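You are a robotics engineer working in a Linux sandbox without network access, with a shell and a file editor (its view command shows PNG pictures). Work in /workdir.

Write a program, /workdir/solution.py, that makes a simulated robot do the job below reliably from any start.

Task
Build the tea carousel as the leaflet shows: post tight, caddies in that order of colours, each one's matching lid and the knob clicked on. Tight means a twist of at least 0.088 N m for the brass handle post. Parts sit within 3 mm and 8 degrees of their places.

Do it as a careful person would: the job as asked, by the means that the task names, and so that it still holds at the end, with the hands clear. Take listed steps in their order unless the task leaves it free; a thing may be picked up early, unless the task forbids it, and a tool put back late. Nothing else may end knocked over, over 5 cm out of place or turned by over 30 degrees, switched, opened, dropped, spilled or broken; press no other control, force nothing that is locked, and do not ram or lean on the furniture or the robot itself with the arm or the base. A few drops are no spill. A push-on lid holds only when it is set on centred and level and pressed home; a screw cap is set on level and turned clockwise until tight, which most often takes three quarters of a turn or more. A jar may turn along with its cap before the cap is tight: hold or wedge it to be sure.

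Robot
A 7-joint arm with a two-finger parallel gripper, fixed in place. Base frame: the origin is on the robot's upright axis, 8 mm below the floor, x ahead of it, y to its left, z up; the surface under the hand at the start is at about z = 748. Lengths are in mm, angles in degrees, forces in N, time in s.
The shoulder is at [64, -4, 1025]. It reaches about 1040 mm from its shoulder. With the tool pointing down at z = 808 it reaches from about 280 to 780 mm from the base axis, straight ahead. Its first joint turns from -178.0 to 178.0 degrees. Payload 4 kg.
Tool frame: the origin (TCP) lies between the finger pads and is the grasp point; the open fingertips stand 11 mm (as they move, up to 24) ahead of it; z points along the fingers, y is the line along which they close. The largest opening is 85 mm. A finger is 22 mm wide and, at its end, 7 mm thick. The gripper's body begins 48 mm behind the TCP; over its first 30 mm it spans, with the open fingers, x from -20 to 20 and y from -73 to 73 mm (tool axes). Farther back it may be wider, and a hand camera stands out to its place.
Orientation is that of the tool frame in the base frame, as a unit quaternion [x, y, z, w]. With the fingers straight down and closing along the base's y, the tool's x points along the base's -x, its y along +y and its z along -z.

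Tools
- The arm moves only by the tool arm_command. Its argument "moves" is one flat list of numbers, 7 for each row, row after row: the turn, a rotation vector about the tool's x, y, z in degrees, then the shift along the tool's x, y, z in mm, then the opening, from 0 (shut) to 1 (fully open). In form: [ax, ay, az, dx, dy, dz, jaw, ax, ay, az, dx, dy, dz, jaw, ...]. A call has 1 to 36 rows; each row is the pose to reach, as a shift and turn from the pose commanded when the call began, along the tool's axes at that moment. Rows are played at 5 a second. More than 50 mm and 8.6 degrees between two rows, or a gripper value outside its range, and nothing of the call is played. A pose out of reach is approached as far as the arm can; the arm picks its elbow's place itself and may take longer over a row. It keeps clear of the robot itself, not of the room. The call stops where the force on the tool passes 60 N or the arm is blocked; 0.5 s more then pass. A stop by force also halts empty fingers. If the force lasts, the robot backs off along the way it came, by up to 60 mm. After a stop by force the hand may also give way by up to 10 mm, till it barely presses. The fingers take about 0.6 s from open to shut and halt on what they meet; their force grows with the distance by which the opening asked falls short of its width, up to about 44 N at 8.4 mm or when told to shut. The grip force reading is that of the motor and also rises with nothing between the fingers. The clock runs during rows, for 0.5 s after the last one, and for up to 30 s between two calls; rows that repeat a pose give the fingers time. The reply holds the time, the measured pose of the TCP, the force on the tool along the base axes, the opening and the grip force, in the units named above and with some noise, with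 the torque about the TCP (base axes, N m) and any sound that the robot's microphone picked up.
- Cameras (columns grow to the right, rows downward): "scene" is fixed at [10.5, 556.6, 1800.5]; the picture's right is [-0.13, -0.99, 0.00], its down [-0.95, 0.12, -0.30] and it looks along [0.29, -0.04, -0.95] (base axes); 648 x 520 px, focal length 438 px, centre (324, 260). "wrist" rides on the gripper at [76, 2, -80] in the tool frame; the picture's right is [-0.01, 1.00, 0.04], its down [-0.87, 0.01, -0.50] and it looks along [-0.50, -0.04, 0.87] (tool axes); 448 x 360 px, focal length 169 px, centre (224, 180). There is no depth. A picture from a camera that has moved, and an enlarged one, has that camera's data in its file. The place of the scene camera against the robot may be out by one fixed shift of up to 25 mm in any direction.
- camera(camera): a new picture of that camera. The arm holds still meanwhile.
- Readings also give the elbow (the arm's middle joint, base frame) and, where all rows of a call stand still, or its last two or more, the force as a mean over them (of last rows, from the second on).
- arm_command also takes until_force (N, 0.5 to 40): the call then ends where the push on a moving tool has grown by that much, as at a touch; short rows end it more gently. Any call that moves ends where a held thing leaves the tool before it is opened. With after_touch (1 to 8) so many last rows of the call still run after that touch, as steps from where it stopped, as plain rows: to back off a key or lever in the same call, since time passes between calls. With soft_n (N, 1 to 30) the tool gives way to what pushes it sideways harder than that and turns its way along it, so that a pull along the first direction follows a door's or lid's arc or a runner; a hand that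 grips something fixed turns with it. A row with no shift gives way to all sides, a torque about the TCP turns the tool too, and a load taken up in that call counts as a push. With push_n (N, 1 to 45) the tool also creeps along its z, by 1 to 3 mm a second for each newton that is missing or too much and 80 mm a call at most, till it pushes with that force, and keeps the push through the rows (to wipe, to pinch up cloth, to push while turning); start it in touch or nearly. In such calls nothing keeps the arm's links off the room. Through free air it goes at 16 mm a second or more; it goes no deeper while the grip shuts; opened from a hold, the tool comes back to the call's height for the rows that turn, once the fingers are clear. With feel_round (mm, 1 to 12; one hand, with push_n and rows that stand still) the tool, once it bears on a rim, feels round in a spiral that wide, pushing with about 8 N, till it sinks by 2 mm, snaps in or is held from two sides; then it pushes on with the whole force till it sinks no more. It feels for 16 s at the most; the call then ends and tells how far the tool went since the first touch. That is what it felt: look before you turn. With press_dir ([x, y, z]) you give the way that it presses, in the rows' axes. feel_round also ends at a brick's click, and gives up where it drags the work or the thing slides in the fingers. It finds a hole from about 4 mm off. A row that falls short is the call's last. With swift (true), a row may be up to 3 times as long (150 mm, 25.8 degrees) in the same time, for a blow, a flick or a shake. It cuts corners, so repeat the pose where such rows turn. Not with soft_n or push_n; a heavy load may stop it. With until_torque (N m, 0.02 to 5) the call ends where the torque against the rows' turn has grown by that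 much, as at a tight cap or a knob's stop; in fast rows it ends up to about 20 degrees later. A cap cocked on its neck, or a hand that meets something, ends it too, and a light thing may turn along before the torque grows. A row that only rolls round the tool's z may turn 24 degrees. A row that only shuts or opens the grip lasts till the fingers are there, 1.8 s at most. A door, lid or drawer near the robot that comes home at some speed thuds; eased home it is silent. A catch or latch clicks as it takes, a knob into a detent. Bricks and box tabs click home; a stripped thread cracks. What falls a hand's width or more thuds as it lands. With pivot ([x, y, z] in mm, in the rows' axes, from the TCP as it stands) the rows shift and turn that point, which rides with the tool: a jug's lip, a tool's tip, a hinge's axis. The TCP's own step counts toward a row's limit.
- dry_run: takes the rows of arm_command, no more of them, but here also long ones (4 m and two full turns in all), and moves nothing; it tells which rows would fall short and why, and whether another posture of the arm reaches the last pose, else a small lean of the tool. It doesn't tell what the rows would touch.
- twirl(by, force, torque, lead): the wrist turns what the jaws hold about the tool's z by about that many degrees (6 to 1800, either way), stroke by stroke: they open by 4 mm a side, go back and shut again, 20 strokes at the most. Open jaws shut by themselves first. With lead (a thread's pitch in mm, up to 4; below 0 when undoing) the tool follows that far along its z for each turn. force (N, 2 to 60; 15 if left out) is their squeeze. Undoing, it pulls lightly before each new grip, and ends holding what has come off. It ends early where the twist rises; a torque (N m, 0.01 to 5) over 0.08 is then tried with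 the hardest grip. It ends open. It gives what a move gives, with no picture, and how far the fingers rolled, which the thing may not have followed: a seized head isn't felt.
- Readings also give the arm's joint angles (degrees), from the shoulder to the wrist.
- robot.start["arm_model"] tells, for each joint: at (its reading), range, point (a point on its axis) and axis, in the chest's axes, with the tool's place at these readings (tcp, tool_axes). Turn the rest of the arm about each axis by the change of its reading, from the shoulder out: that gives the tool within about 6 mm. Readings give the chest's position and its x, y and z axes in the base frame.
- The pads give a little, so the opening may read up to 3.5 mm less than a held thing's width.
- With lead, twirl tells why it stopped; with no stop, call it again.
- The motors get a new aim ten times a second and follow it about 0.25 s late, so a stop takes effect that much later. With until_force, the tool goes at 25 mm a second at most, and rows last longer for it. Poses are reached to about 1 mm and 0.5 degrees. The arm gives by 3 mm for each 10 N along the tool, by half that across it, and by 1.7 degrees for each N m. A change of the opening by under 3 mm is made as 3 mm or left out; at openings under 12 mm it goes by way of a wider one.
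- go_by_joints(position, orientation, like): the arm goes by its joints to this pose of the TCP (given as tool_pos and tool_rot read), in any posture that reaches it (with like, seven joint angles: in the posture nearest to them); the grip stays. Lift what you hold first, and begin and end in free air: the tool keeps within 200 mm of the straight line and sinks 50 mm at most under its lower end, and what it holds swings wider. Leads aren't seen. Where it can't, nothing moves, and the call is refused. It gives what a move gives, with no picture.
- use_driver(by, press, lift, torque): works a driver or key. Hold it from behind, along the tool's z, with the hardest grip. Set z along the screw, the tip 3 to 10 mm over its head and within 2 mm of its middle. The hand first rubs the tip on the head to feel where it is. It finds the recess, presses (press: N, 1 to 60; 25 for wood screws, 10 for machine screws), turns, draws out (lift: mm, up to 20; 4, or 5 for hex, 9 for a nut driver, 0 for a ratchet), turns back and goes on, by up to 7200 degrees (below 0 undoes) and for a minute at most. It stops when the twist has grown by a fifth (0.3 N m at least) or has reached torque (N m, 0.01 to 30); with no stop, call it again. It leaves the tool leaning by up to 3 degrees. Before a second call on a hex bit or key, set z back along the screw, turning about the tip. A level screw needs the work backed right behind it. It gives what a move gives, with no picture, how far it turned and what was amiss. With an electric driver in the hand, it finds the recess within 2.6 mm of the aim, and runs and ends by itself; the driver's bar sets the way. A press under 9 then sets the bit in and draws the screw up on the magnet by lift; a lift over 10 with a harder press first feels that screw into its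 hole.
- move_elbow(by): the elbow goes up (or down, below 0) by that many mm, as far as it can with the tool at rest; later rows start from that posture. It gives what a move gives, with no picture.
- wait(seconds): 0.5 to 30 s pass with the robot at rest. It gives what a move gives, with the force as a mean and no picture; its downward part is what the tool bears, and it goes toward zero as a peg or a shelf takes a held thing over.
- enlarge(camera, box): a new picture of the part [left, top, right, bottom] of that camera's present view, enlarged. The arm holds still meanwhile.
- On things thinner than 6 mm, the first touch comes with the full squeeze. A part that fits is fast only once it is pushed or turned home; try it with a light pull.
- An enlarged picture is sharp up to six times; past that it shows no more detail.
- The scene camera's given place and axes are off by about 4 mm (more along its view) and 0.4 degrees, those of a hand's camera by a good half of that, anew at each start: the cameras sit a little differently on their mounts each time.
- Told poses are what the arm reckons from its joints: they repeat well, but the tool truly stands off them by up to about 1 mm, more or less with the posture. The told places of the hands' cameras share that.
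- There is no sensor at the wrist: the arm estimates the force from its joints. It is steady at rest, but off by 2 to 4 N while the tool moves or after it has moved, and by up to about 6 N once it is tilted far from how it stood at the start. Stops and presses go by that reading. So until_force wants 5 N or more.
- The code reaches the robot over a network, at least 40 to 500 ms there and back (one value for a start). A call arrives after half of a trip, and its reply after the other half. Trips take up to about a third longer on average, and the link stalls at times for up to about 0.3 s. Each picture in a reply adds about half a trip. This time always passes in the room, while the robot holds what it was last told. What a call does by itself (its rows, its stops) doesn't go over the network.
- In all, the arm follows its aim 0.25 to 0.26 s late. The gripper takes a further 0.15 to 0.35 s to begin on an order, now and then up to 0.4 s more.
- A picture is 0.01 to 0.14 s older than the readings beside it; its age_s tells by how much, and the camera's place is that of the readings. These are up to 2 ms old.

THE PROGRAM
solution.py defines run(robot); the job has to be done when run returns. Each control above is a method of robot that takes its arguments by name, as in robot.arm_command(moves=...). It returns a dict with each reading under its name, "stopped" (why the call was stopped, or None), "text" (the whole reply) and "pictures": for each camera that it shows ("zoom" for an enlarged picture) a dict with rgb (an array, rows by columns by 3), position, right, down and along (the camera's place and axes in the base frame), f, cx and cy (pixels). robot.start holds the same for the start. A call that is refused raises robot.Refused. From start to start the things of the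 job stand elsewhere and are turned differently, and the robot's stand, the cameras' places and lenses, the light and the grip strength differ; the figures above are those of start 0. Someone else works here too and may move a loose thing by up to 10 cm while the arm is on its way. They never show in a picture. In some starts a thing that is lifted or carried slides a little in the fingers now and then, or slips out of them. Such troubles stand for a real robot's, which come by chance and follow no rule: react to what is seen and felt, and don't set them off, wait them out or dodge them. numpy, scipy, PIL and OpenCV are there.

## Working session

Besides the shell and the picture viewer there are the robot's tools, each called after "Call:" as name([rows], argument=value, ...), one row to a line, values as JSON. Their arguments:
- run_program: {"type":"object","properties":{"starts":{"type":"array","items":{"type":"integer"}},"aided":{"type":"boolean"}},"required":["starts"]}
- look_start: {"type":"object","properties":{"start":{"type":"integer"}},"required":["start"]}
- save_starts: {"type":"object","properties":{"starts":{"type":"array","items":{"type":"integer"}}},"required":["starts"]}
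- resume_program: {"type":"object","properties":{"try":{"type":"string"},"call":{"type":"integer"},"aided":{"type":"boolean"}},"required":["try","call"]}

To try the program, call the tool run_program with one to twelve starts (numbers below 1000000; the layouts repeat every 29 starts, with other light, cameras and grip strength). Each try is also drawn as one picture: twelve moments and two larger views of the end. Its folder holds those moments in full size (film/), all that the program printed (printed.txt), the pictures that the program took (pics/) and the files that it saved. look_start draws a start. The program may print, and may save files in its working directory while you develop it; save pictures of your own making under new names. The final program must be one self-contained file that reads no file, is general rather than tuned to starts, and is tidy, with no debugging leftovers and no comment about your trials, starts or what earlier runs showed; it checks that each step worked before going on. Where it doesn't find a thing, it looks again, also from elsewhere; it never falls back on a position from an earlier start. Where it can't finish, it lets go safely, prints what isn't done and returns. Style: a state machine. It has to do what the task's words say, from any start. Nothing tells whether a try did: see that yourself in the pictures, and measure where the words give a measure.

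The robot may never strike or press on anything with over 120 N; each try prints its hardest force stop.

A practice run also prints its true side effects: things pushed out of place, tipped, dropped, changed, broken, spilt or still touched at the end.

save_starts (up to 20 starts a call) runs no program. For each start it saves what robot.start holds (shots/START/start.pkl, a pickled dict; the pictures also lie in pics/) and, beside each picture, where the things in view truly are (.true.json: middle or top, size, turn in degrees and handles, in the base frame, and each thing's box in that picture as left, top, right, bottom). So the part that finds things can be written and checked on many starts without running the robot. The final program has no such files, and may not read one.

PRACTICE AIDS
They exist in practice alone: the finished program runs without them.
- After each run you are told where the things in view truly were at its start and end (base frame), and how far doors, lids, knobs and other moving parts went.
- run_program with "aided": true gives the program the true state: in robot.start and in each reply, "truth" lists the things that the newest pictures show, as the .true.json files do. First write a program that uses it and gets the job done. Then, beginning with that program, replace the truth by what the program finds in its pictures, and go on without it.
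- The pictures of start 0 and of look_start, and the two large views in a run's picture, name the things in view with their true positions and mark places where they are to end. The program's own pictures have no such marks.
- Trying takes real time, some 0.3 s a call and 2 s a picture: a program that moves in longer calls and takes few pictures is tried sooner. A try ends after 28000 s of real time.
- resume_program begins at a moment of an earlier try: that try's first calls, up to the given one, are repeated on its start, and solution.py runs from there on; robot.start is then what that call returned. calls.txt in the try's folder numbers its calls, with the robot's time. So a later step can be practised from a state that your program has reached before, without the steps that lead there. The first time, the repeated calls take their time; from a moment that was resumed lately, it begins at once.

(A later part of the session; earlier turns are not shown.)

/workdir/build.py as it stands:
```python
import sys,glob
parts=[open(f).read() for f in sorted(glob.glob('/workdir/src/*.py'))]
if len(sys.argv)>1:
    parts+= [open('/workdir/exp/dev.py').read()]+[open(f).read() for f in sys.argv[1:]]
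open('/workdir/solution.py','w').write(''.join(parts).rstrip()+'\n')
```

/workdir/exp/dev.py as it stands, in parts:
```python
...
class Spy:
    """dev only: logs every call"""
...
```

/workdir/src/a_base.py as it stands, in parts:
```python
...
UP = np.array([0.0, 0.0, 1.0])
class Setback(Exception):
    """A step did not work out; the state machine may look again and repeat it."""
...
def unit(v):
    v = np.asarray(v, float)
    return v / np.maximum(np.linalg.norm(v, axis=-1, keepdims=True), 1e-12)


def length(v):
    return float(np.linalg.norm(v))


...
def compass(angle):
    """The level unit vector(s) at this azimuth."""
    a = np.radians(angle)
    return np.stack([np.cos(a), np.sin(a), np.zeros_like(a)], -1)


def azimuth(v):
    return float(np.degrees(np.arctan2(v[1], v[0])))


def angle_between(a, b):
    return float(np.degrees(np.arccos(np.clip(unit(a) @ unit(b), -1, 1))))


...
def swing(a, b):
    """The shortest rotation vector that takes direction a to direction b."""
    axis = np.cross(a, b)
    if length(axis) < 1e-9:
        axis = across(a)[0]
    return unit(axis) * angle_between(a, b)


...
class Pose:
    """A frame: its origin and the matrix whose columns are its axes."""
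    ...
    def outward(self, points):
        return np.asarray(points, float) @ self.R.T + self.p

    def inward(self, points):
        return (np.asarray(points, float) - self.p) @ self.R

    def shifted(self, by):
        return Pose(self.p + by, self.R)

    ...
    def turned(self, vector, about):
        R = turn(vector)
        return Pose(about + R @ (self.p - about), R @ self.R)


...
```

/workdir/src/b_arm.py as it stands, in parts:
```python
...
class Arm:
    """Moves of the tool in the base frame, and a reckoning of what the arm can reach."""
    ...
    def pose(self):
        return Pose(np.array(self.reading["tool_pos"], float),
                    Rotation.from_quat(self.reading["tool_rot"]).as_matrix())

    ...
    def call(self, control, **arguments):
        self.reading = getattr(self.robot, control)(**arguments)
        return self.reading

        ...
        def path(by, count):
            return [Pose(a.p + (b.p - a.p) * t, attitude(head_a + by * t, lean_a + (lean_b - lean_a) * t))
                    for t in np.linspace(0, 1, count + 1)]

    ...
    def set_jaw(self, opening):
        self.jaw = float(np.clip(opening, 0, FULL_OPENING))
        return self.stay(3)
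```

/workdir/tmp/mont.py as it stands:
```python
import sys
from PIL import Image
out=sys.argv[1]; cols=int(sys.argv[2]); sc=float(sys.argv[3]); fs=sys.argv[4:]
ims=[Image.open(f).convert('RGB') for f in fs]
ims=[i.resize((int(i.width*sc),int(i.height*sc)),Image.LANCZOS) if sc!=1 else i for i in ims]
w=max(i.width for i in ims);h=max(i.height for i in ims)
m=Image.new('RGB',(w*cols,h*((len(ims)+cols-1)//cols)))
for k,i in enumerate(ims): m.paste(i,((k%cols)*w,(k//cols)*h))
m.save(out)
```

View /workdir/tmp/a.png

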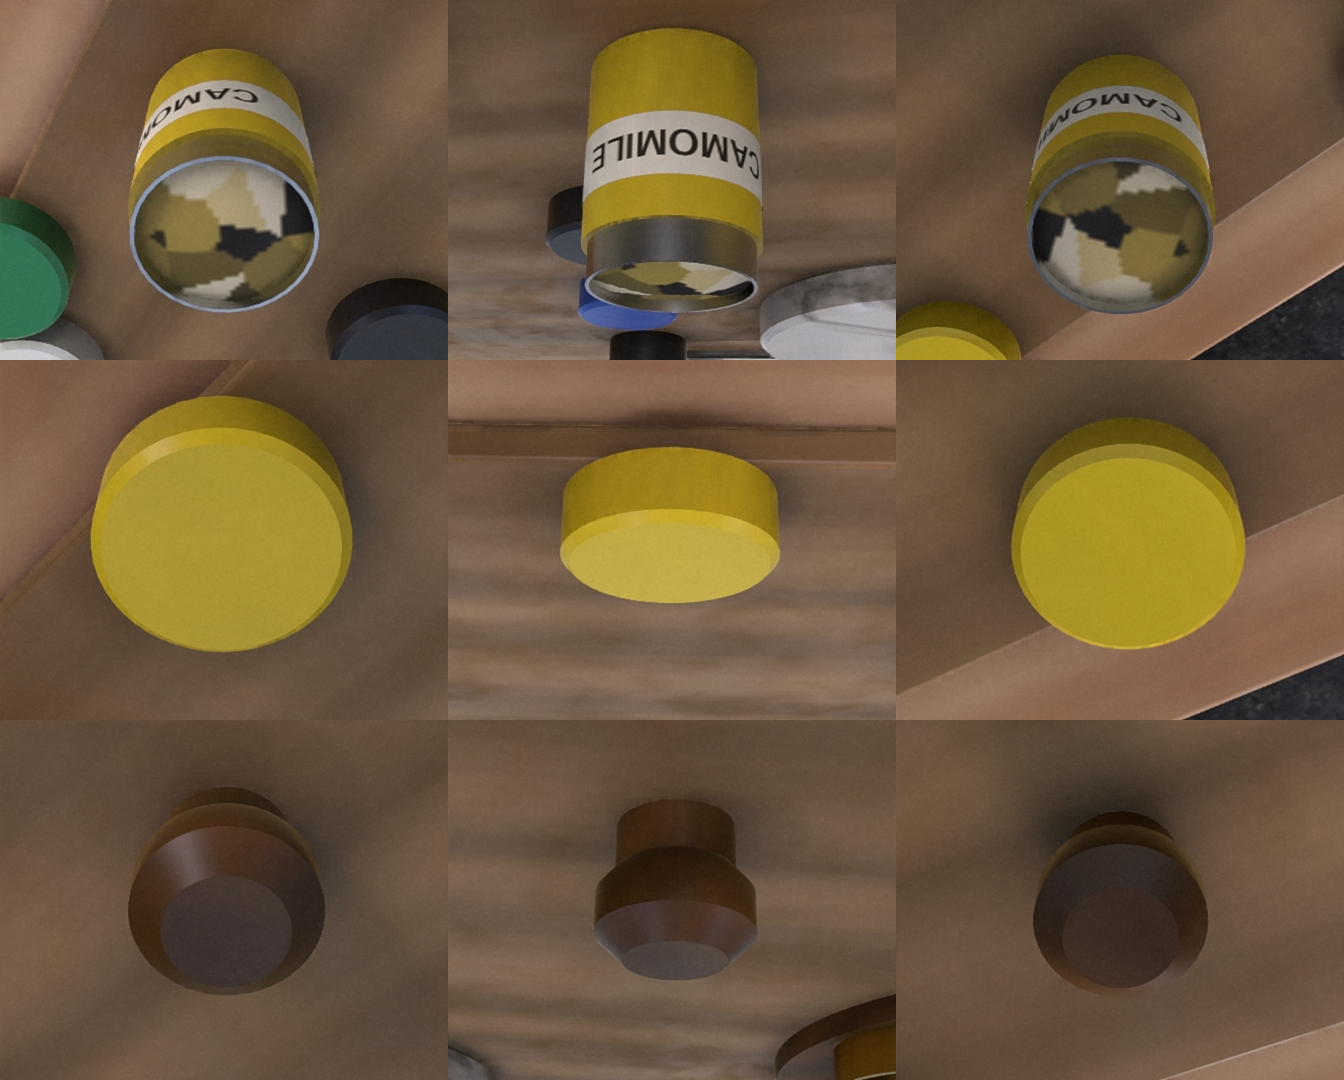

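View /workdir/tmp/b.png

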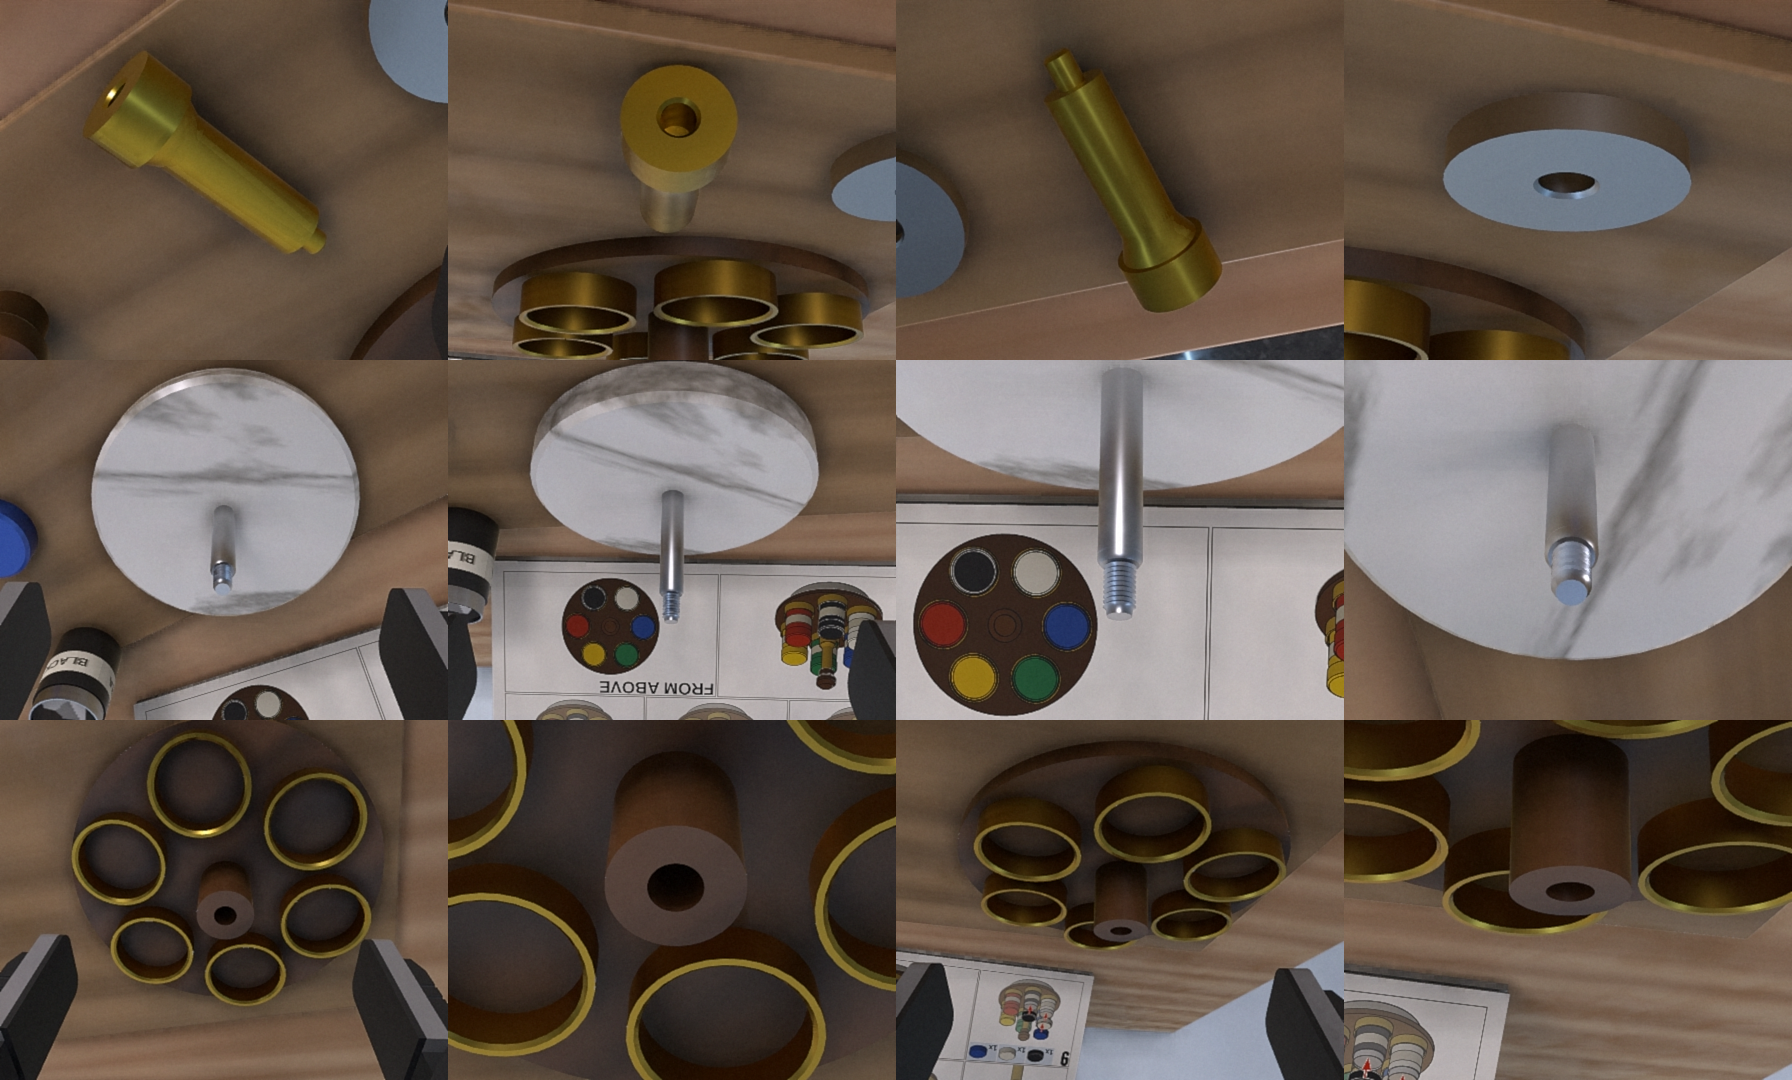

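```bash
cd /workdir; cat > exp/e2.py <<'E'
def run(robot):
    robot=Spy(robot); arm=Arm(robot)
    sc=robot.start['pictures']['scene']
    def szoom(pt,rad):
        q=(pt-sc['position'])@np.column_stack([sc['right'],sc['down'],sc['along']]); u=q[:2]/q[2]*sc['f']+[324,260]; h=rad*sc['f']/q[2]
        robot.enlarge(camera='scene',box=[float(v) for v in (u[0]-h*1.246,u[1]-h,u[0]+h*1.246,u[1]+h)])
    R=np.column_stack([UP,np.cross([0,1,0],UP),[0,1.,0]])
    g=Pose(np.array([10.,620,1130]),R)
    r=arm.call('go_by_joints',position=g.p.tolist(),orientation=Rotation.from_matrix(R).as_quat().tolist()); print(r['text'])
    for j in (85,58,42,26,0):
        arm.set_jaw(j); szoom(arm.pose.outward([0,0,-50]),90); robot.camera(camera='wrist')
    szoom(arm.pose.outward([0,0,-150]),190)
    arm.call('arm_command',moves=[v for k in range(1,5) for v in (0,0,22.5*k,0,0,0,0)])
    for j in (0,58):
        arm.set_jaw(j); szoom(arm.pose.outward([20,0,-50]),100)
    szoom(arm.pose.outward([0,0,-150]),190)
E
python3 build.py exp/e2.py
```

```text
(no output)
```

Call:
run_program(starts=[0], aided=true)

```text
start 0: the program ran to its end; ended at 27 s after 23 calls; force stops 0; side effects: none; picture: runs/005_start0/film.png
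truly, at the start (base frame, mm): marble carousel foot middle [368.0, 583.0, 797.0], turned -176.0 degrees; steel bearing middle [19.0, 633.0, 761.0], turned 129.0 degrees; wooden turntable middle [153.0, 723.0, 778.0], turned 165.0 degrees; red tea caddy middle [671.0, 335.0, 776.0], turned -25.0 degrees; yellow tea caddy middle [258.0, 384.0, 785.0], turned 28.0 degrees; green tea caddy middle [482.0, 267.0, 785.0], turned 81.0 degrees; blue tea caddy middle [536.0, 324.0, 785.0], turned -169.0 degrees; white tea caddy middle [445.0, 149.0, 776.0], turned -165.0 degrees; black tea caddy middle [494.0, 522.0, 785.0], turned 54.0 degrees; brass handle post middle [72.0, 581.0, 768.0], turned 57.0 degrees; wooden knob middle [146.0, 520.0, 771.0], turned 82.0 degrees; red caddy lid middle [403.0, 326.0, 764.0], turned -16.0 degrees; yellow caddy lid middle [175.0, 433.0, 764.0], turned 35.0 degrees; green caddy lid middle [284.0, 307.0, 764.0], turned 60.0 degrees; blue caddy lid middle [417.0, 465.0, 764.0], turned 115.0 degrees; white caddy lid middle [327.0, 300.0, 764.0], turned 21.0 degrees
truly, at the end (base frame, mm): marble carousel foot middle [368.0, 583.0, 797.0], turned -176.0 degrees; steel bearing middle [19.0, 633.0, 761.0], turned 129.0 degrees; wooden turntable middle [153.0, 723.0, 778.0], turned 165.0 degrees; red tea caddy middle [671.0, 335.0, 776.0], turned -25.0 degrees; yellow tea caddy middle [258.0, 384.0, 785.0], turned 28.0 degrees; green tea caddy middle [482.0, 267.0, 785.0], turned 81.0 degrees; blue tea caddy middle [536.0, 324.0, 785.0], turned -169.0 degrees; white tea caddy middle [445.0, 149.0, 776.0], turned -165.0 degrees; black tea caddy middle [494.0, 522.0, 785.0], turned 54.0 degrees; brass handle post middle [72.0, 581.0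, 768.0], turned 57.0 degrees; wooden knob middle [146.0, 520.0, 771.0], turned 82.0 degrees; red caddy lid middle [403.0, 326.0, 764.0], turned -16.0 degrees; yellow caddy lid middle [175.0, 433.0, 764.0], turned 35.0 degrees; green caddy lid middle [284.0, 307.0, 764.0], turned 60.0 degrees; blue caddy lid middle [417.0, 465.0, 764.0], turned 115.0 degrees; white caddy lid middle [327.0, 300.0, 764.0], turned 21.0 degrees
t: 7.9
tool_pos: [10.6, 620.0, 1130.1]
tool_rot: [0.5, 0.5, 0.5, -0.5]
force: [2.5, -1.3, -1.8]
moment: [-0.06, 0.13, 0.43]
gripper_width: 85.2
gripper_force: 0.2
joint angles: [91.3, 24.5, -9.4, 128.6, -11.0, -63.9, 8.7]
elbow: [60.9, 173.0, 1408.0]
chest position: [0.0, -0.1, 1024.9]
chest axes: [[1.0, 0.0, 0.0], [0.0, 1.0, 0.0], [0.0, 0.0, 1.0]]
```

```bash
cd /workdir; d=$(ls -d runs/* | tail -1); cut -c1-200 $d/log.txt | grep -v 'enlarge\|camera'; ls $d/pics | grep png | tr '\n' ' '
cat > tmp/lib.py <<'E'
import glob,json,os,sys,pickle
for f in sorted(glob.glob('/workdir/src/*.py')): exec(compile(open(f).read(),f,'exec'))
from PIL import Image
def load_pic(f):
    d=json.load(open(f[:-4]+'.json')); d={k:np.array(v) if isinstance(v,list) else v for k,v in d.items()}
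    d['rgb']=np.array(Image.open(f).convert('RGB')); d['file']=f; return d
def load_run(d):
    d=glob.glob(f'/workdir/runs/{d}*')[0]
    meta=json.load(open(d+'/meta.json')); fs=[f for f in sorted(glob.glob(d+'/pics/*.png'),key=lambda f:int(os.path.basename(f).split('_')[0])) if not os.path.basename(f).startswith('000')]
    out=[]
    for (n,m),f in zip(meta.items(),fs[-len(meta):]):
        p=load_pic(f); p.update(n=int(n),cam=m['cam'],tool=Pose(np.array(m['pos']),Rotation.from_quat(m['rot']).as_matrix()),w=m['w'],truth={t['name']:t for t in m['truth'] or []}); out.append(p)
    return out
def montage(ims,cols,out):
    w=max(i.shape[1] for i in ims);h=max(i.shape[0] for i in ims)
    m=np.zeros((h*((len(ims)+cols-1)//cols),w*cols,3),np.uint8)
    for k,i in enumerate(ims): m[(k//cols)*h:(k//cols)*h+i.shape[0],(k%cols)*w:(k%cols)*w+i.shape[1]]=i if i.ndim==3 else i[...,None]
    Image.fromarray(m).save('/workdir/tmp/'+out)
E
cat > tmp/t1.py <<'E'
exec(open('/workdir/tmp/lib.py').read())
P=[p for p in load_run('005') if p['cam']=='scene']
ims=[]
for i,p in enumerate(P):
    big=i in (5,8); side=i>=6
    k=1.3 if big else 3
    a=(np.arange(540)-270)/k+(20 if side else 0); z=(np.arange(480)-480)/k+32
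    A,Z=np.meshgrid(a,z)
    pts=np.stack([A,0*A,Z] if side else [0*A,A,Z],-1)
    q=(p['tool'].outward(pts)-p['position'])@np.column_stack([p['right'],p['down'],p['along']])
    im=cv2.remap(p['rgb'],(q[...,0]/q[...,2]*p['f']+p['cx']).astype('f4'),(q[...,1]/q[...,2]*p['f']+p['cy']).astype('f4'),cv2.INTER_CUBIC)
    im=(255*(im/255.)**.5).astype('u1'); st=50 if big else 20
    for v in range(-400,400,st):
        x=int((v-a[0])*k); y=int((v-z[0])*k)
        if 0<=x<540: im[::3,x]=(255,0,0); cv2.putText(im,str(v),(x,12),0,.4,(255,255,0))
        if 0<=y<480: im[y,::3]=(255,0,0); cv2.putText(im,str(v),(0,y),0,.4,(255,255,0))
    ims.append(im); print(p['w'],p['tool'].inward(p['position']).round())
montage(ims,3,'a.png')
E
python3 tmp/t1.py
```

```text
1 go_by {'position': [10.0, 620.0, 1130.0], 'orientation': [0.5, 0.5, 0.5, -0.5]} t 7.9 p [10.6, 620.0, 1130.1] F [2.5, -1.3, -1.8] M [-0.06, 0.13, 0.43] w 85.2 0.2 q [91, 24, -9, 129, -11, -64, 9] 
2 arm_c {'moves': 3} t 9.2 p [9.8, 620.4, 1129.8] F [2.79, -1.52, -1.82] M [-0.01, 0.1, 0.49] w 85.2 0.1 q [92, 24, -9, 129, -11, -64, 9] 
5 arm_c {'moves': 3} t 11.7 p [9.8, 620.4, 1129.9] F [2.81, -1.52, -1.82] M [-0.06, 0.09, 0.46] w 58.4 0.2 q [92, 24, -10, 129, -11, -64, 9] 
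8 arm_c {'moves': 3} t 14.1 p [9.8, 620.4, 1129.9] F [2.78, -1.49, -1.83] M [-0.06, 0.09, 0.47] w 42.4 0.0 q [92, 24, -10, 129, -11, -64, 9] 
11 arm_c {'moves': 3} t 16.6 p [9.8, 620.4, 1129.9] F [2.79, -1.49, -1.84] M [-0.02, 0.1, 0.49] w 26.4 0.1 q [92, 24, -9, 129, -11, -64, 9] 
14 arm_c {'moves': 3} t 19.2 p [9.8, 620.4, 1129.9] F [2.77, -1.52, -1.83] M [-0.02, 0.09, 0.47] w 0.0 32.9 q [92, 24, -10, 129, -11, -64, 9] 
18 arm_c {'moves': 4} t 22.3 p [10.1, 619.8, 1130.7] F [0.9, -3.1, -1.0] M [0.15, 0.11, 0.31] w 0.0 32.0 q [56, 40, -62, 127, -18, -72, -48] 
19 arm_c {'moves': 3} t 23.6 p [10.2, 619.6, 1129.7] F [0.81, -2.94, -0.85] M [0.09, 0.12, 0.3] w 0.0 32.8 q [56, 40, -62, 128, -18, -72, -47] 
21 arm_c {'moves': 3} t 26.1 p [10.2, 619.6, 1129.8] F [0.79, -2.92, -0.81] M [0.14, 0.12, 0.33] w 58.4 0.1 q [56, 40, -62, 128, -18, -72, -47] 
000_scene.png 000_wrist.png 004_zoom.png 005_wrist.png 007_zoom.png 008_wrist.png 011_zoom.png 012_wrist.png 014_zoom.png 015_wrist.png 018_zoom.png 019_wrist.png 020_zoom.png 023_zoom.png 026_zoom.png 027_zoom.png 85.2 [671.   1. -64.]
58.4 [671.   1. -64.]
42.4 [671.   1. -64.]
26.4 [671.   1. -64.]
0.0 [671.   1. -64.]
0.0 [671.   1. -64.]
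0.0 [   1. -671.  -65.]
58.4 [   1. -671.  -64.]
58.4 [   1. -671.  -64.]
```

View /workdir/tmp/a.png

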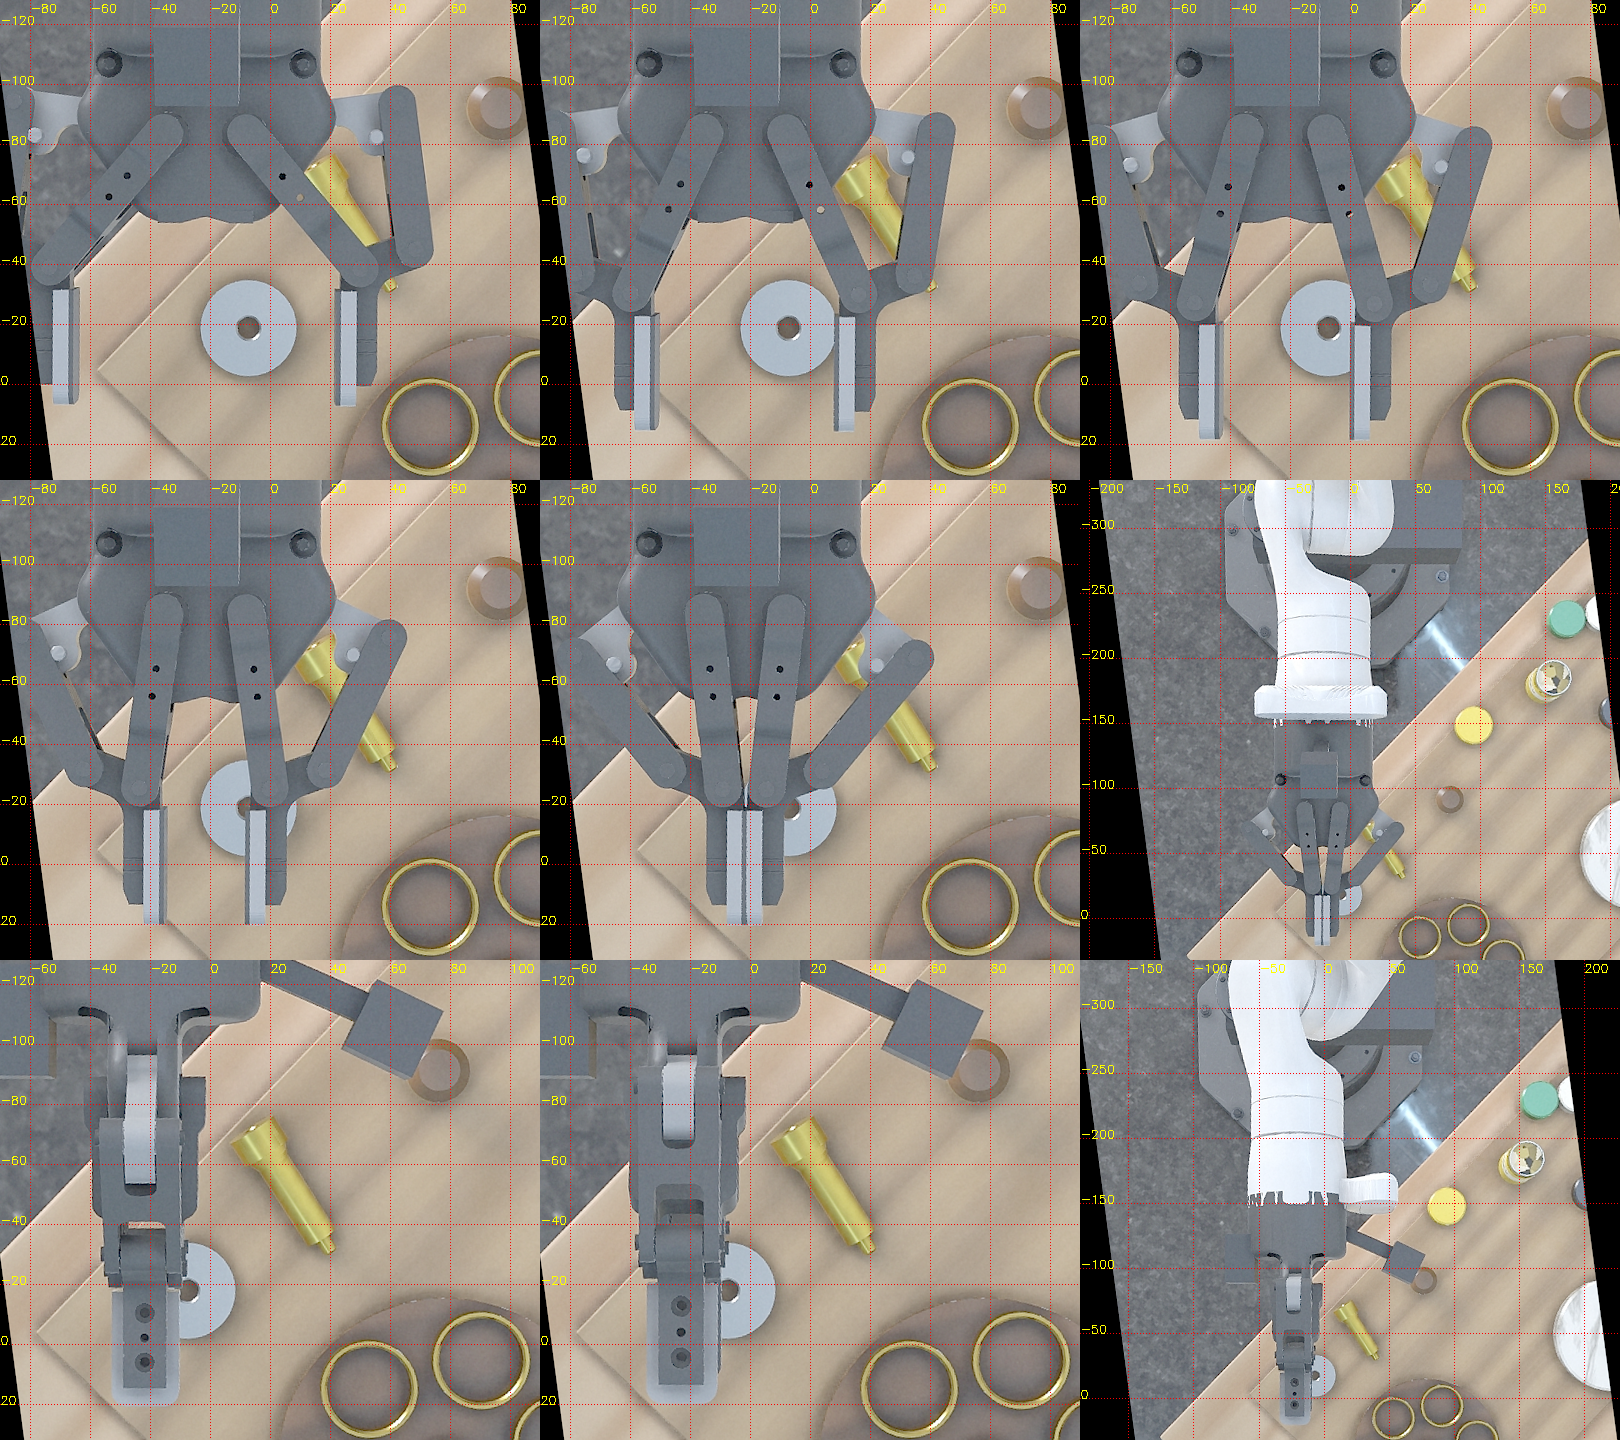

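```bash
cd /workdir
cat > src/c_shapes.py <<'E'
# ---------------------------------------------------------------- shapes of the parts and of the hand

class Lathe:
    """A turned shape, given by its section: corners (radius, height), anticlockwise."""

    CELL, RIM = 0.25, 12.0

    def __init__(self, *section, skin=()):
        self.section = np.array(section, float)
        self.skin = skin    # the sides of the section that show the part's own colour
        self.radius, self.height = self.section.max(0)
        size = (np.array([self.height + 2 * self.RIM, self.radius + self.RIM]) / self.CELL).astype(int)
        solid = np.zeros(size, np.uint8)
        cv2.fillPoly(solid, [np.round((self.section + [0, self.RIM]) / self.CELL).astype(np.int32)], 1)
        depth = np.maximum(ndimage.distance_transform_edt(solid) - 1, 0)
        self.field = (ndimage.distance_transform_edt(1 - solid) - depth) * self.CELL

    def distance(self, points):
        """The distance of points from the surface, below 0 inside."""
        r, h = np.hypot(points[..., 0], points[..., 1]), points[..., 2]
        near_r = np.minimum(r, self.radius + self.RIM - 1)
        near_h = np.clip(h, 1 - self.RIM, self.height + self.RIM - 1)
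        cell = ((near_h + self.RIM) / self.CELL + 0.5).astype(int), (near_r / self.CELL + 0.5).astype(int)
        return self.field[cell] + np.hypot(r - near_r, h - near_h)

    def sides(self):
        return zip(self.section, np.roll(self.section, -1, 0))

    def outline(self, eye, spacing):
        """Points and tangents of the creases and of the silhouette as seen from eye."""
        points, tangents = [], []
        for (r, h), (r2, h2) in self.sides():
            if r > 0:
                angles = np.linspace(0, 360, int(max(12, 2 * np.pi * r / spacing)), endpoint=False)
                points.append(compass(angles) * r + UP * h)
                tangents.append(compass(angles + 90))
            if h2 - h > 2 and r > 0:
                cosine = (r + (r - r2) / (h2 - h) * (h - eye[2])) / max(np.hypot(*eye[:2]), 1e-6)
                if abs(cosine) < 1:
                    steps = np.linspace(0.12, 0.88, int(max(2, (h2 - h) / spacing)))[:, None]
                    for out in compass(azimuth(eye) + np.degrees(np.arccos(cosine)) * np.array([1, -1])):
                        run = out * (r2 - r) + UP * (h2 - h)
                        points.append(out * r + UP * h + steps * run)
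                        tangents.append(np.tile(unit(run), (len(steps), 1)))
        return np.vstack(points), np.vstack(tangents)

    def surface(self, sides):
        """Points spread over these sides of the section, and the normals there."""
        points, normals = [], []
        out = compass(np.arange(0.0, 360.0, 12.0))
        for index, (a, b) in enumerate(self.sides()):
            if index in sides:
                along = unit(b - a)
                for t in np.linspace(0.2, 0.8, int(np.clip(length(b - a) / 4, 2, 6))):
                    r, h = a + (b - a) * t
                    points.append(out * r + UP * h)
                    normals.append(out * along[1] - UP * along[0])
        return np.vstack(points), np.vstack(normals)


# The kit's proportions. Its size is measured at each start.
SHAPES = {
    "foot": Lathe((0, 0), (70, 0), (70, 15), (67.5, 18), (5.6, 18), (5.6, 72), (4, 72), (4, 85), (3, 86), (0, 86), skin=(3,)),
    "bearing": Lathe((7, 0), (26, 0), (26, 8), (7, 8), (6, 7), (6, 1), skin=(0, 2)),
    "turntable": Lathe((6, 0), (92, 0), (92, 8), (14.5, 8), (14.5, 44), (6, 44), skin=(2,)),
    "ring": Lathe((23, 8), (25.7, 8), (25.7, 24), (24, 24), (23, 23), skin=(2,)),
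    "post": Lathe((5, 0), (14, 0), (14, 16), (12.5, 16), (9, 24), (9, 70), (4.2, 70), (4.2, 79), (3.4, 80), (0, 80), (0, 14), (4, 14), (4, 1), skin=(1, 4)),
    "knob": Lathe((4.5, 0), (13, 0), (13, 11), (17, 16), (17, 25), (10.5, 31), (0, 31), (0, 11), (4.5, 11), skin=(1, 3, 4, 5)),
    "caddy": Lathe((0, 0), (22, 0), (22, 22), (22, 40), (22, 50), (20.5, 50), (20.5, 60), (19.5, 60), (19.5, 54), (0, 54), skin=(0, 1, 3)),
    "lid": Lathe((21, 0), (23, 0), (23, 13.5), (21, 15.5), (0, 15.5), (0, 11), (21, 11), skin=(1, 3, 5)),
}
RING_CIRCLE = 62.0


@dataclass(eq=False)
class Part:
    """One part of the kit. Its frame has its origin in the middle of its underside and z along its axis."""
    kind: str
    pose: Pose
    size: float
    colour: str = ""
    quality: float = 0.0

    @property
    def name(self):
        return f"{self.colour} {self.kind}".strip()

    @property
    def shape(self):
        return SHAPES[self.kind]

    @property
    def axis(self):
        return self.pose.R[:, 2]

    @property
    def tilt(self):
        return angle_between(self.axis, UP)

    @property
    def radius(self):
        return self.shape.radius * self.size

    @property
    def height(self):
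        return self.shape.height * self.size

    @property
    def extent(self):
        return float(np.hypot(self.radius, self.height / 2))

    @property
    def middle(self):
        return self.on_axis(self.shape.height / 2)

    @property
    def lowest(self):
        r, h = self.shape.section.T * self.size
        return float(self.pose.p[2] + np.min(h * self.axis[2] - r * np.hypot(*self.axis[:2])))

    def on_axis(self, height):
        return self.pose.p + self.axis * height * self.size

    def at(self, pose):
        return replace(self, pose=pose)

    def pieces(self):
        """The turned shapes that make up the part, each with its origin in the part's unscaled frame."""
        yield self.shape, np.zeros(3)
        if self.kind == "turntable":
            for out in compass(np.arange(6) * 60.0):
                yield SHAPES["ring"], out * RING_CIRCLE

    def distance(self, points):
        own = self.pose.inward(points) / self.size
        return np.min([shape.distance(own - origin) for shape, origin in self.pieces()], 0) * self.size

    def hides(self, points, eye):
        """Which points lie behind this part as seen from eye."""
        ways = unit(eye - points)
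        nearest = np.sum((self.middle - points) * ways, 1)
        miss = np.linalg.norm(points + ways * np.maximum(nearest, 0)[:, None] - self.middle, axis=1)
        hidden = np.zeros(len(points), bool)
        live = np.flatnonzero(miss < self.extent + 1)
        gone = np.maximum(nearest - self.extent, 0.8)
        for step in range(40):
            if not len(live):
                break
            gap = self.distance(points[live] + ways[live] * gone[live, None])
            hidden[live[gap < -0.3]] = True
            gone[live] += np.maximum(gap + 0.6, 0.6 + 0.15 * step)
            live = live[(gap >= -0.3) & (gone[live] < nearest[live] + self.extent)]
        return hidden

    def in_sight(self, points, view, others):
        seen = view.covers(points)
        for thing in (self, *others, *view.blinds):
            seen[seen] = ~thing.hides(points[seen], view.pose.p)
        return seen

    def outline(self, view, others=(), spacing=2.0):
        """Points and tangents of the edges that this view shows."""
        eye = self.pose.inward(view.pose.p) / self.size
        found = [(origin, *shape.outline(eye - origin, spacing)) for shape, origin in self.pieces()]
        points = self.pose.outward(np.vstack([origin + p for origin, p, _ in found]) * self.size)
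        tangents = np.vstack([t for _, _, t in found]) @ self.pose.R.T
        seen = self.in_sight(points, view, others)
        return points[seen], tangents[seen]

    def skin(self, view, others=(), sides=None):
        """Points of the coloured surface that this view shows."""
        points, normals = self.shape.surface(sides or self.shape.skin)
        points, normals = self.pose.outward(points * self.size), normals @ self.pose.R.T
        points = points[np.sum(unit(view.pose.p - points) * normals, 1) > 0.12]
        return points[self.in_sight(points, view, others)]


def fingertip(opening):
    """How far the fingertips stand ahead of the TCP; they swing on 57 mm links."""
    return float(np.sqrt(57.15 ** 2 - (opening / 2 - 5.8) ** 2) - 32.8)


def hand_boxes(opening):
    """The hand as boxes (low corner, high corner) in the tool frame; the first two are the pads."""
    y, tip = opening / 2, fingertip(opening)
    finger = [((-11, y, tip - 38), (11, y + 7, tip)),
              ((-8, y + 7, tip - 42), (8, y + 13, tip - 7)),
              ((-15, y + 1, tip - 55), (15, y + 15, tip - 38)),
              ((-18, y + 1, -70), (18, y + 32, tip - 46)),
              ((-18, 0, -97), (18, min(74, y + 58), -58))]
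    boxes = []
    for low, high in finger:
        boxes += [(low, high), ((low[0], -high[1], low[2]), (high[0], -low[1], high[2]))]
    boxes += [((-20, -y - 10, -100), (20, y + 10, -49)),
              ((-38, -38, -310), (38, 38, -100)),
              ((-62, -20, -122), (-30, 20, -85)),
              ((64, -15, -120), (102, 15, -82)),
              ((35, -52, -172), (82, 52, -140))]
    return np.array(boxes, float)


@dataclass
class HandShadow:
    """The fingers as something that hides points from the wrist camera."""
    pose: Pose
    opening: float
    margin: float

    def hides(self, points, eye):
        boxes = hand_boxes(self.opening)[:11]
        start = self.pose.inward(eye)
        ways = (self.pose.inward(points) - start)[:, None] + 1e-9
        a, b = (boxes[:, 0] - self.margin - start) / ways, (boxes[:, 1] + self.margin - start) / ways
        enter, leave = np.minimum(a, b).max(2), np.maximum(a, b).min(2)
        return np.any((enter < leave) & (enter < 1) & (leave > 0), 1)


E
cat > src/d_view.py <<'E'
# ---------------------------------------------------------------- pictures

def sample(image, pixels):
    """The image's values at these (column, row) places."""
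    grid = np.asarray(pixels, np.float32).reshape(-1, 2)
    count = len(grid)
    padded = np.zeros((-(-max(count, 1) // 1024) * 1024, 2), np.float32)
    padded[:count] = grid
    values = cv2.remap(image, padded.reshape(-1, 1024, 2), None, cv2.INTER_LINEAR, borderMode=cv2.BORDER_REPLICATE)
    return values.reshape(-1, *image.shape[2:])[:count].reshape(*np.shape(pixels)[:-1], *image.shape[2:])


class View:
    """A picture with its pinhole camera, whose axes are right, down and along."""

    def __init__(self, rgb, pose, focal, centre, blinds=()):
        self.rgb, self.pose, self.focal, self.blinds = np.asarray(rgb, np.float32), pose, focal, blinds
        self.centre = np.asarray(centre, float)
        self.span = np.array(self.rgb.shape[1::-1])
        log = np.log(cv2.GaussianBlur(self.rgb, (0, 0), 0.7) + 25.0)
        self.tones = cv2.transform(log, np.array([[0.35, 0.45, 0.2], [1.0, -1.0, 0.0], [0.35, 0.35, -0.7]]))

    @classmethod
    def of(cls, picture):
        axes = np.column_stack([picture["right"], picture["down"], picture["along"]])
        pose = Pose(np.array(picture["position"], float), Rotation.from_matrix(axes).as_matrix())
        return cls(picture["rgb"], pose, picture["f"], (picture["cx"] - 0.5, picture["cy"] - 0.5))

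    def project(self, points):
        own = self.pose.inward(points)
        return own[..., :2] / np.maximum(own[..., 2:], 1e-3) * self.focal + self.centre

    def covers(self, points, border=3):
        pixels = self.project(points)
        return np.all((pixels > border) & (pixels < self.span - 1 - border), -1)

    def rays(self, pixels):
        level = (np.asarray(pixels, float) - self.centre) / self.focal
        return np.concatenate([level, np.ones_like(level[..., :1])], -1) @ self.pose.R.T

    def ground(self, pixels, z):
        rays = self.rays(pixels)
        return self.pose.p + rays * (z - self.pose.p[2]) / np.minimum(rays[..., 2:], -1e-3)

    def pixel_size(self, point):
        return float(self.pose.inward(point)[2] / self.focal)

    def normals(self, points, tangents):
        along = unit(self.project(points + 0.1 * tangents) - self.project(points))
        return np.column_stack([-along[:, 1], along[:, 0]])

    def edges_near(self, pixels, normals, reach, most=8):
        """For each pixel, the offsets along its normal of the clearest edges that run its way, and their weights."""
        offsets = np.arange(-reach - 2, reach + 3.0)
        along = np.column_stack([normals[:, 1], -normals[:, 0]])
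        lines = pixels[:, None] + offsets[:, None] * normals[:, None]
        strips = np.array([sample(self.tones, lines + along[:, None] * t) for t in (-2.4, -1.2, 0, 1.2, 2.4)])
        mean = strips.mean(0)
        rise = np.linalg.norm(mean[:, 2:] - mean[:, :-2], axis=2) / 2
        askew = np.linalg.norm(strips[4] - strips[0], axis=2)[:, 2:-2] / 4.8
        left, mid, right = rise[:, :-2], rise[:, 1:-1], rise[:, 2:]
        grain = max(0.004, 2.5 * float(np.percentile(rise, 25)))
        weight = np.clip((mid - grain) / (mid + 1.5 * grain), 0, 1) * (mid > left) * (mid >= right)
        weight *= np.clip(1.6 - 2.0 * askew / (mid + 1e-6), 0, 1)
        place = offsets[2:-2] + 0.5 * (left - right) / np.minimum(left - 2 * mid + right, -1e-9) * (weight > 0)
        best = np.argsort(-weight, 1)[:, :most]
        return np.take_along_axis(place, best, 1), np.take_along_axis(weight, best, 1)


class Trace:
    """A part's expected edges in a view, with the picture's edges near them."""

    def __init__(self, part, view, others, reach, pivot):
        self.view = view
        self.pixel = view.pixel_size(part.middle)
        self.points, tangents = part.outline(view, others, max(part.extent / 22, 3 * self.pixel))
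        if len(self.points) < 12:
            raise Setback(f"the {part.name} is out of sight")
        self.pixels, self.normals = view.project(self.points), view.normals(self.points, tangents)
        self.offsets, self.weights = view.edges_near(self.pixels, self.normals, int(reach / self.pixel) + 3)
        by_shift = np.column_stack([np.sum((view.project(self.points + 0.01 * e) - self.pixels) * self.normals, 1)
                                    for e in np.eye(3)]) / 0.01
        self.slopes = np.hstack([by_shift, np.radians(np.cross(self.points - pivot, by_shift))])

    def agreement(self, changes, blur):
        """For changes of pose (shift, turn), how well each picture edge lies on its expected edge."""
        misses = self.offsets - (changes @ self.slopes.T)[..., None]
        return self.weights * np.maximum(0, 1 - (misses / (2.2 * max(0.7, blur / self.pixel))) ** 2) ** 2

    def pairs(self, change, blur):
        """The offset and weight of the best picture edge for each expected edge."""
        agreement = self.agreement(change, blur)
        best = np.arange(len(agreement)), agreement.argmax(1)
        return self.offsets[best], agreement[best]


def fit(part, views, shift, lean, spin=0.0, others=()):
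    """The part moved so that its edges lie on those of the views.

    shift (one value or three), lean and spin tell how unsure its pose is beforehand.
    """
    spread = np.maximum([*np.broadcast_to(shift, 3), lean, lean, spin if part.tilt < 40 else lean], 1e-4)
    chance = np.random.default_rng(0)
    moved = np.zeros(6)
    doubt = float(spread[:3].max() + np.radians(spread[3:].max()) * part.extent * 0.7)
    for share in (1.0, 0.4, 0.12, 0.0):
        traces = [Trace(part, view, others, 2.2 * share * doubt + 0.5, part.middle) for view in views]
        change, blur = np.zeros(6), 0.25 * share * doubt
        if share * doubt > 0.3:
            cloud = chance.normal(size=(300, 6)) * spread * max(share, 0.3)
            cloud[0] = 0
            for _ in range(5):
                merit = np.mean([t.agreement(cloud, blur).max(2).mean(1) for t in traces], 0)
                merit -= 0.002 * np.sum(((cloud + moved) / spread) ** 2, 1)
                elite = cloud[np.argsort(-merit)[:24]]
                mixes = chance.normal(size=(200, len(elite))) / np.sqrt(len(elite))
                cloud = np.vstack([elite, elite[chance.integers(8, size=200)] + 0.7 * mixes @ (elite - elite.mean(0))])
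                blur *= 0.75
            change = cloud[0]
        for _ in range(6):
            matrix, pull = np.diag(4 / spread ** 2), -4 * moved / spread ** 2
            for trace in traces:
                offsets, weights = trace.pairs(change, blur)
                matrix = matrix + trace.slopes.T @ (trace.slopes * weights[:, None])
                pull = pull + trace.slopes.T @ (offsets * weights)
            change, blur = np.linalg.solve(matrix, pull), blur * 0.8
        moved += change
        part = part.at(part.pose.turned(change[3:], part.middle).shifted(change[:3]))
        part.quality = float(np.mean([t.pairs(change, 0.15)[1].mean() for t in traces]))
    return part


E
cat >> tmp/lib.py <<'E'
def draw(view,parts,others=(),k=2,crop=None,names=False,spacing=1.5):
    im=cv2.resize(np.clip(view.rgb,0,255).astype('u1'),None,fx=k,fy=k,interpolation=cv2.INTER_CUBIC if k>=1 else cv2.INTER_AREA)
    for p in parts:
        pts,_=p.outline(view,[o for o in others if o is not p],max(spacing,3*view.pixel_size(p.middle)/k))
        for u in (view.project(pts)+.5)*k-.5:
            x,y=np.round(u).astype(int); im[y:y+1+(k>=2),x:x+1+(k>=2)]=(255,0,255) if p.colour!='red' else (0,255,255)
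        if names:
            u=(view.project(p.middle)*k).astype(int); cv2.putText(im,f'{p.name} {p.quality:.2f}',(int(u[0])-40,int(u[1])),0,.4,(0,255,0))
    return im
def upright(kind,c,s,colour=''):
    return Part(kind,Pose(np.array(c,float)-UP*SHAPES[kind].height*s/2,np.eye(3)),s,colour)
E
cat > tmp/t2.py <<'E'
exec(open('/workdir/tmp/lib.py').read())
import time
P=load_run('004'); V=[View.of(p) for p in P]; s=.942
parts=[upright('caddy',[258,384,785],s),upright('lid',[175,433,764],s),upright('knob',[146,520,771.3],s),upright('post',[72,581,768],s),upright('bearing',[19,633,760.6],s),upright('foot',[368,583,797.3],s),upright('turntable',[153,723,777.5],s)]
idx=[range(0,3),range(3,6),range(6,9),range(9,12),range(12,15),range(15,21),range(21,27)]
p=parts[3]; parts[3]=p.at(p.pose.turned(swing(UP,compass(57)*.996-UP*.087),p.middle))
p=parts[6]; parts[6]=p.at(p.pose.turned(UP*165,p.middle))
ims=[];out=[]
for p,ii in zip(parts,idx):
    for i in ii:
        t=time.time(); q=fit(p,[V[i]],2.5,0.5 if p.kind!='post' else 2,2 if p.kind=='turntable' else 0); out.append((p.kind,i,q.pose.p,q.pose.R))
        print(p.kind,i,(q.middle-p.middle).round(1),round(q.tilt,1),round(q.quality,2),round(time.time()-t,2))
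        if i in (0,1,4,7,9,11,13,17,18,21,23,24): ims.append(draw(V[i],[q],k=1))
pickle.dump(out,open('/workdir/tmp/fits.pkl','wb'))
montage(ims,4,'a.png')
E
python3 tmp/t2.py
```

```text
caddy 0 [ 0.5  0.4 -3.9] 0.1 0.39 0.25
caddy 1 [ 3.4  2.5 -3.5] 0.3 0.31 0.21
caddy 2 [-2.1 -0.9 -3.7] 0.4 0.3 0.19
lid 3 [ 0.3 -0.5 -4. ] 0.3 0.64 0.13
lid 4 [ 1.7  1.5 -2.8] 0.2 0.64 0.11
lid 5 [-1.7 -1.9 -3.5] 0.2 0.57 0.13
knob 6 [ 0.2  0.3 -4.2] 0.1 0.47 0.1
knob 7 [ 1.1  2.5 -2.8] 0.3 0.42 0.12
knob 8 [-2.2 -1.3 -3.7] 0.3 0.43 0.1
post 9 [ 0.6  0.4 -4.4] 95.5 0.22 0.08
post 10 [ 1.4  2.5 -3.1] 95.3 0.32 0.07
post 11 [-1.9 -2.3 -4.3] 95.3 0.23 0.09
bearing 12 [ 0.4 -0.3 -3.9] 0.1 0.65 0.11
bearing 13 [ 1.2  1.9 -3.2] 0.3 0.62 0.1
bearing 14 [-0.7 -2.3 -3.7] 0.1 0.6 0.12
foot 15 [-0.3  0.3 -1.8] 0.3 0.41 0.14
foot 16 [ 0.3  0.4 -2.5] 0.4 0.43 0.06
foot 17 [ 1.8  1.5 -1.5] 0.4 0.47 0.12
foot 18 [ 0.1  0.4 -1.1] 0.1 0.43 0.05
foot 19 [-1.8  0.  -1.6] 0.2 0.39 0.13
foot 20 [-2.   0.2 -1.8] 0.3 0.4 0.06
turntable 21 [-1.   0.1 -5. ] 0.0 0.14 0.45
turntable 22 [-1.5 -0.  -5.3] 0.2 0.24 0.16
turntable 23 [ 0.6  2.6 -4.1] 0.3 0.16 0.38
turntable 24 [-0.2  1.3 -4.8] 0.8 0.22 0.17
turntable 25 [-2.1 -0.9 -4.7] 0.1 0.13 0.41
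turntable 26 [-2.  -0.8 -5.1] 0.5 0.24 0.16
```

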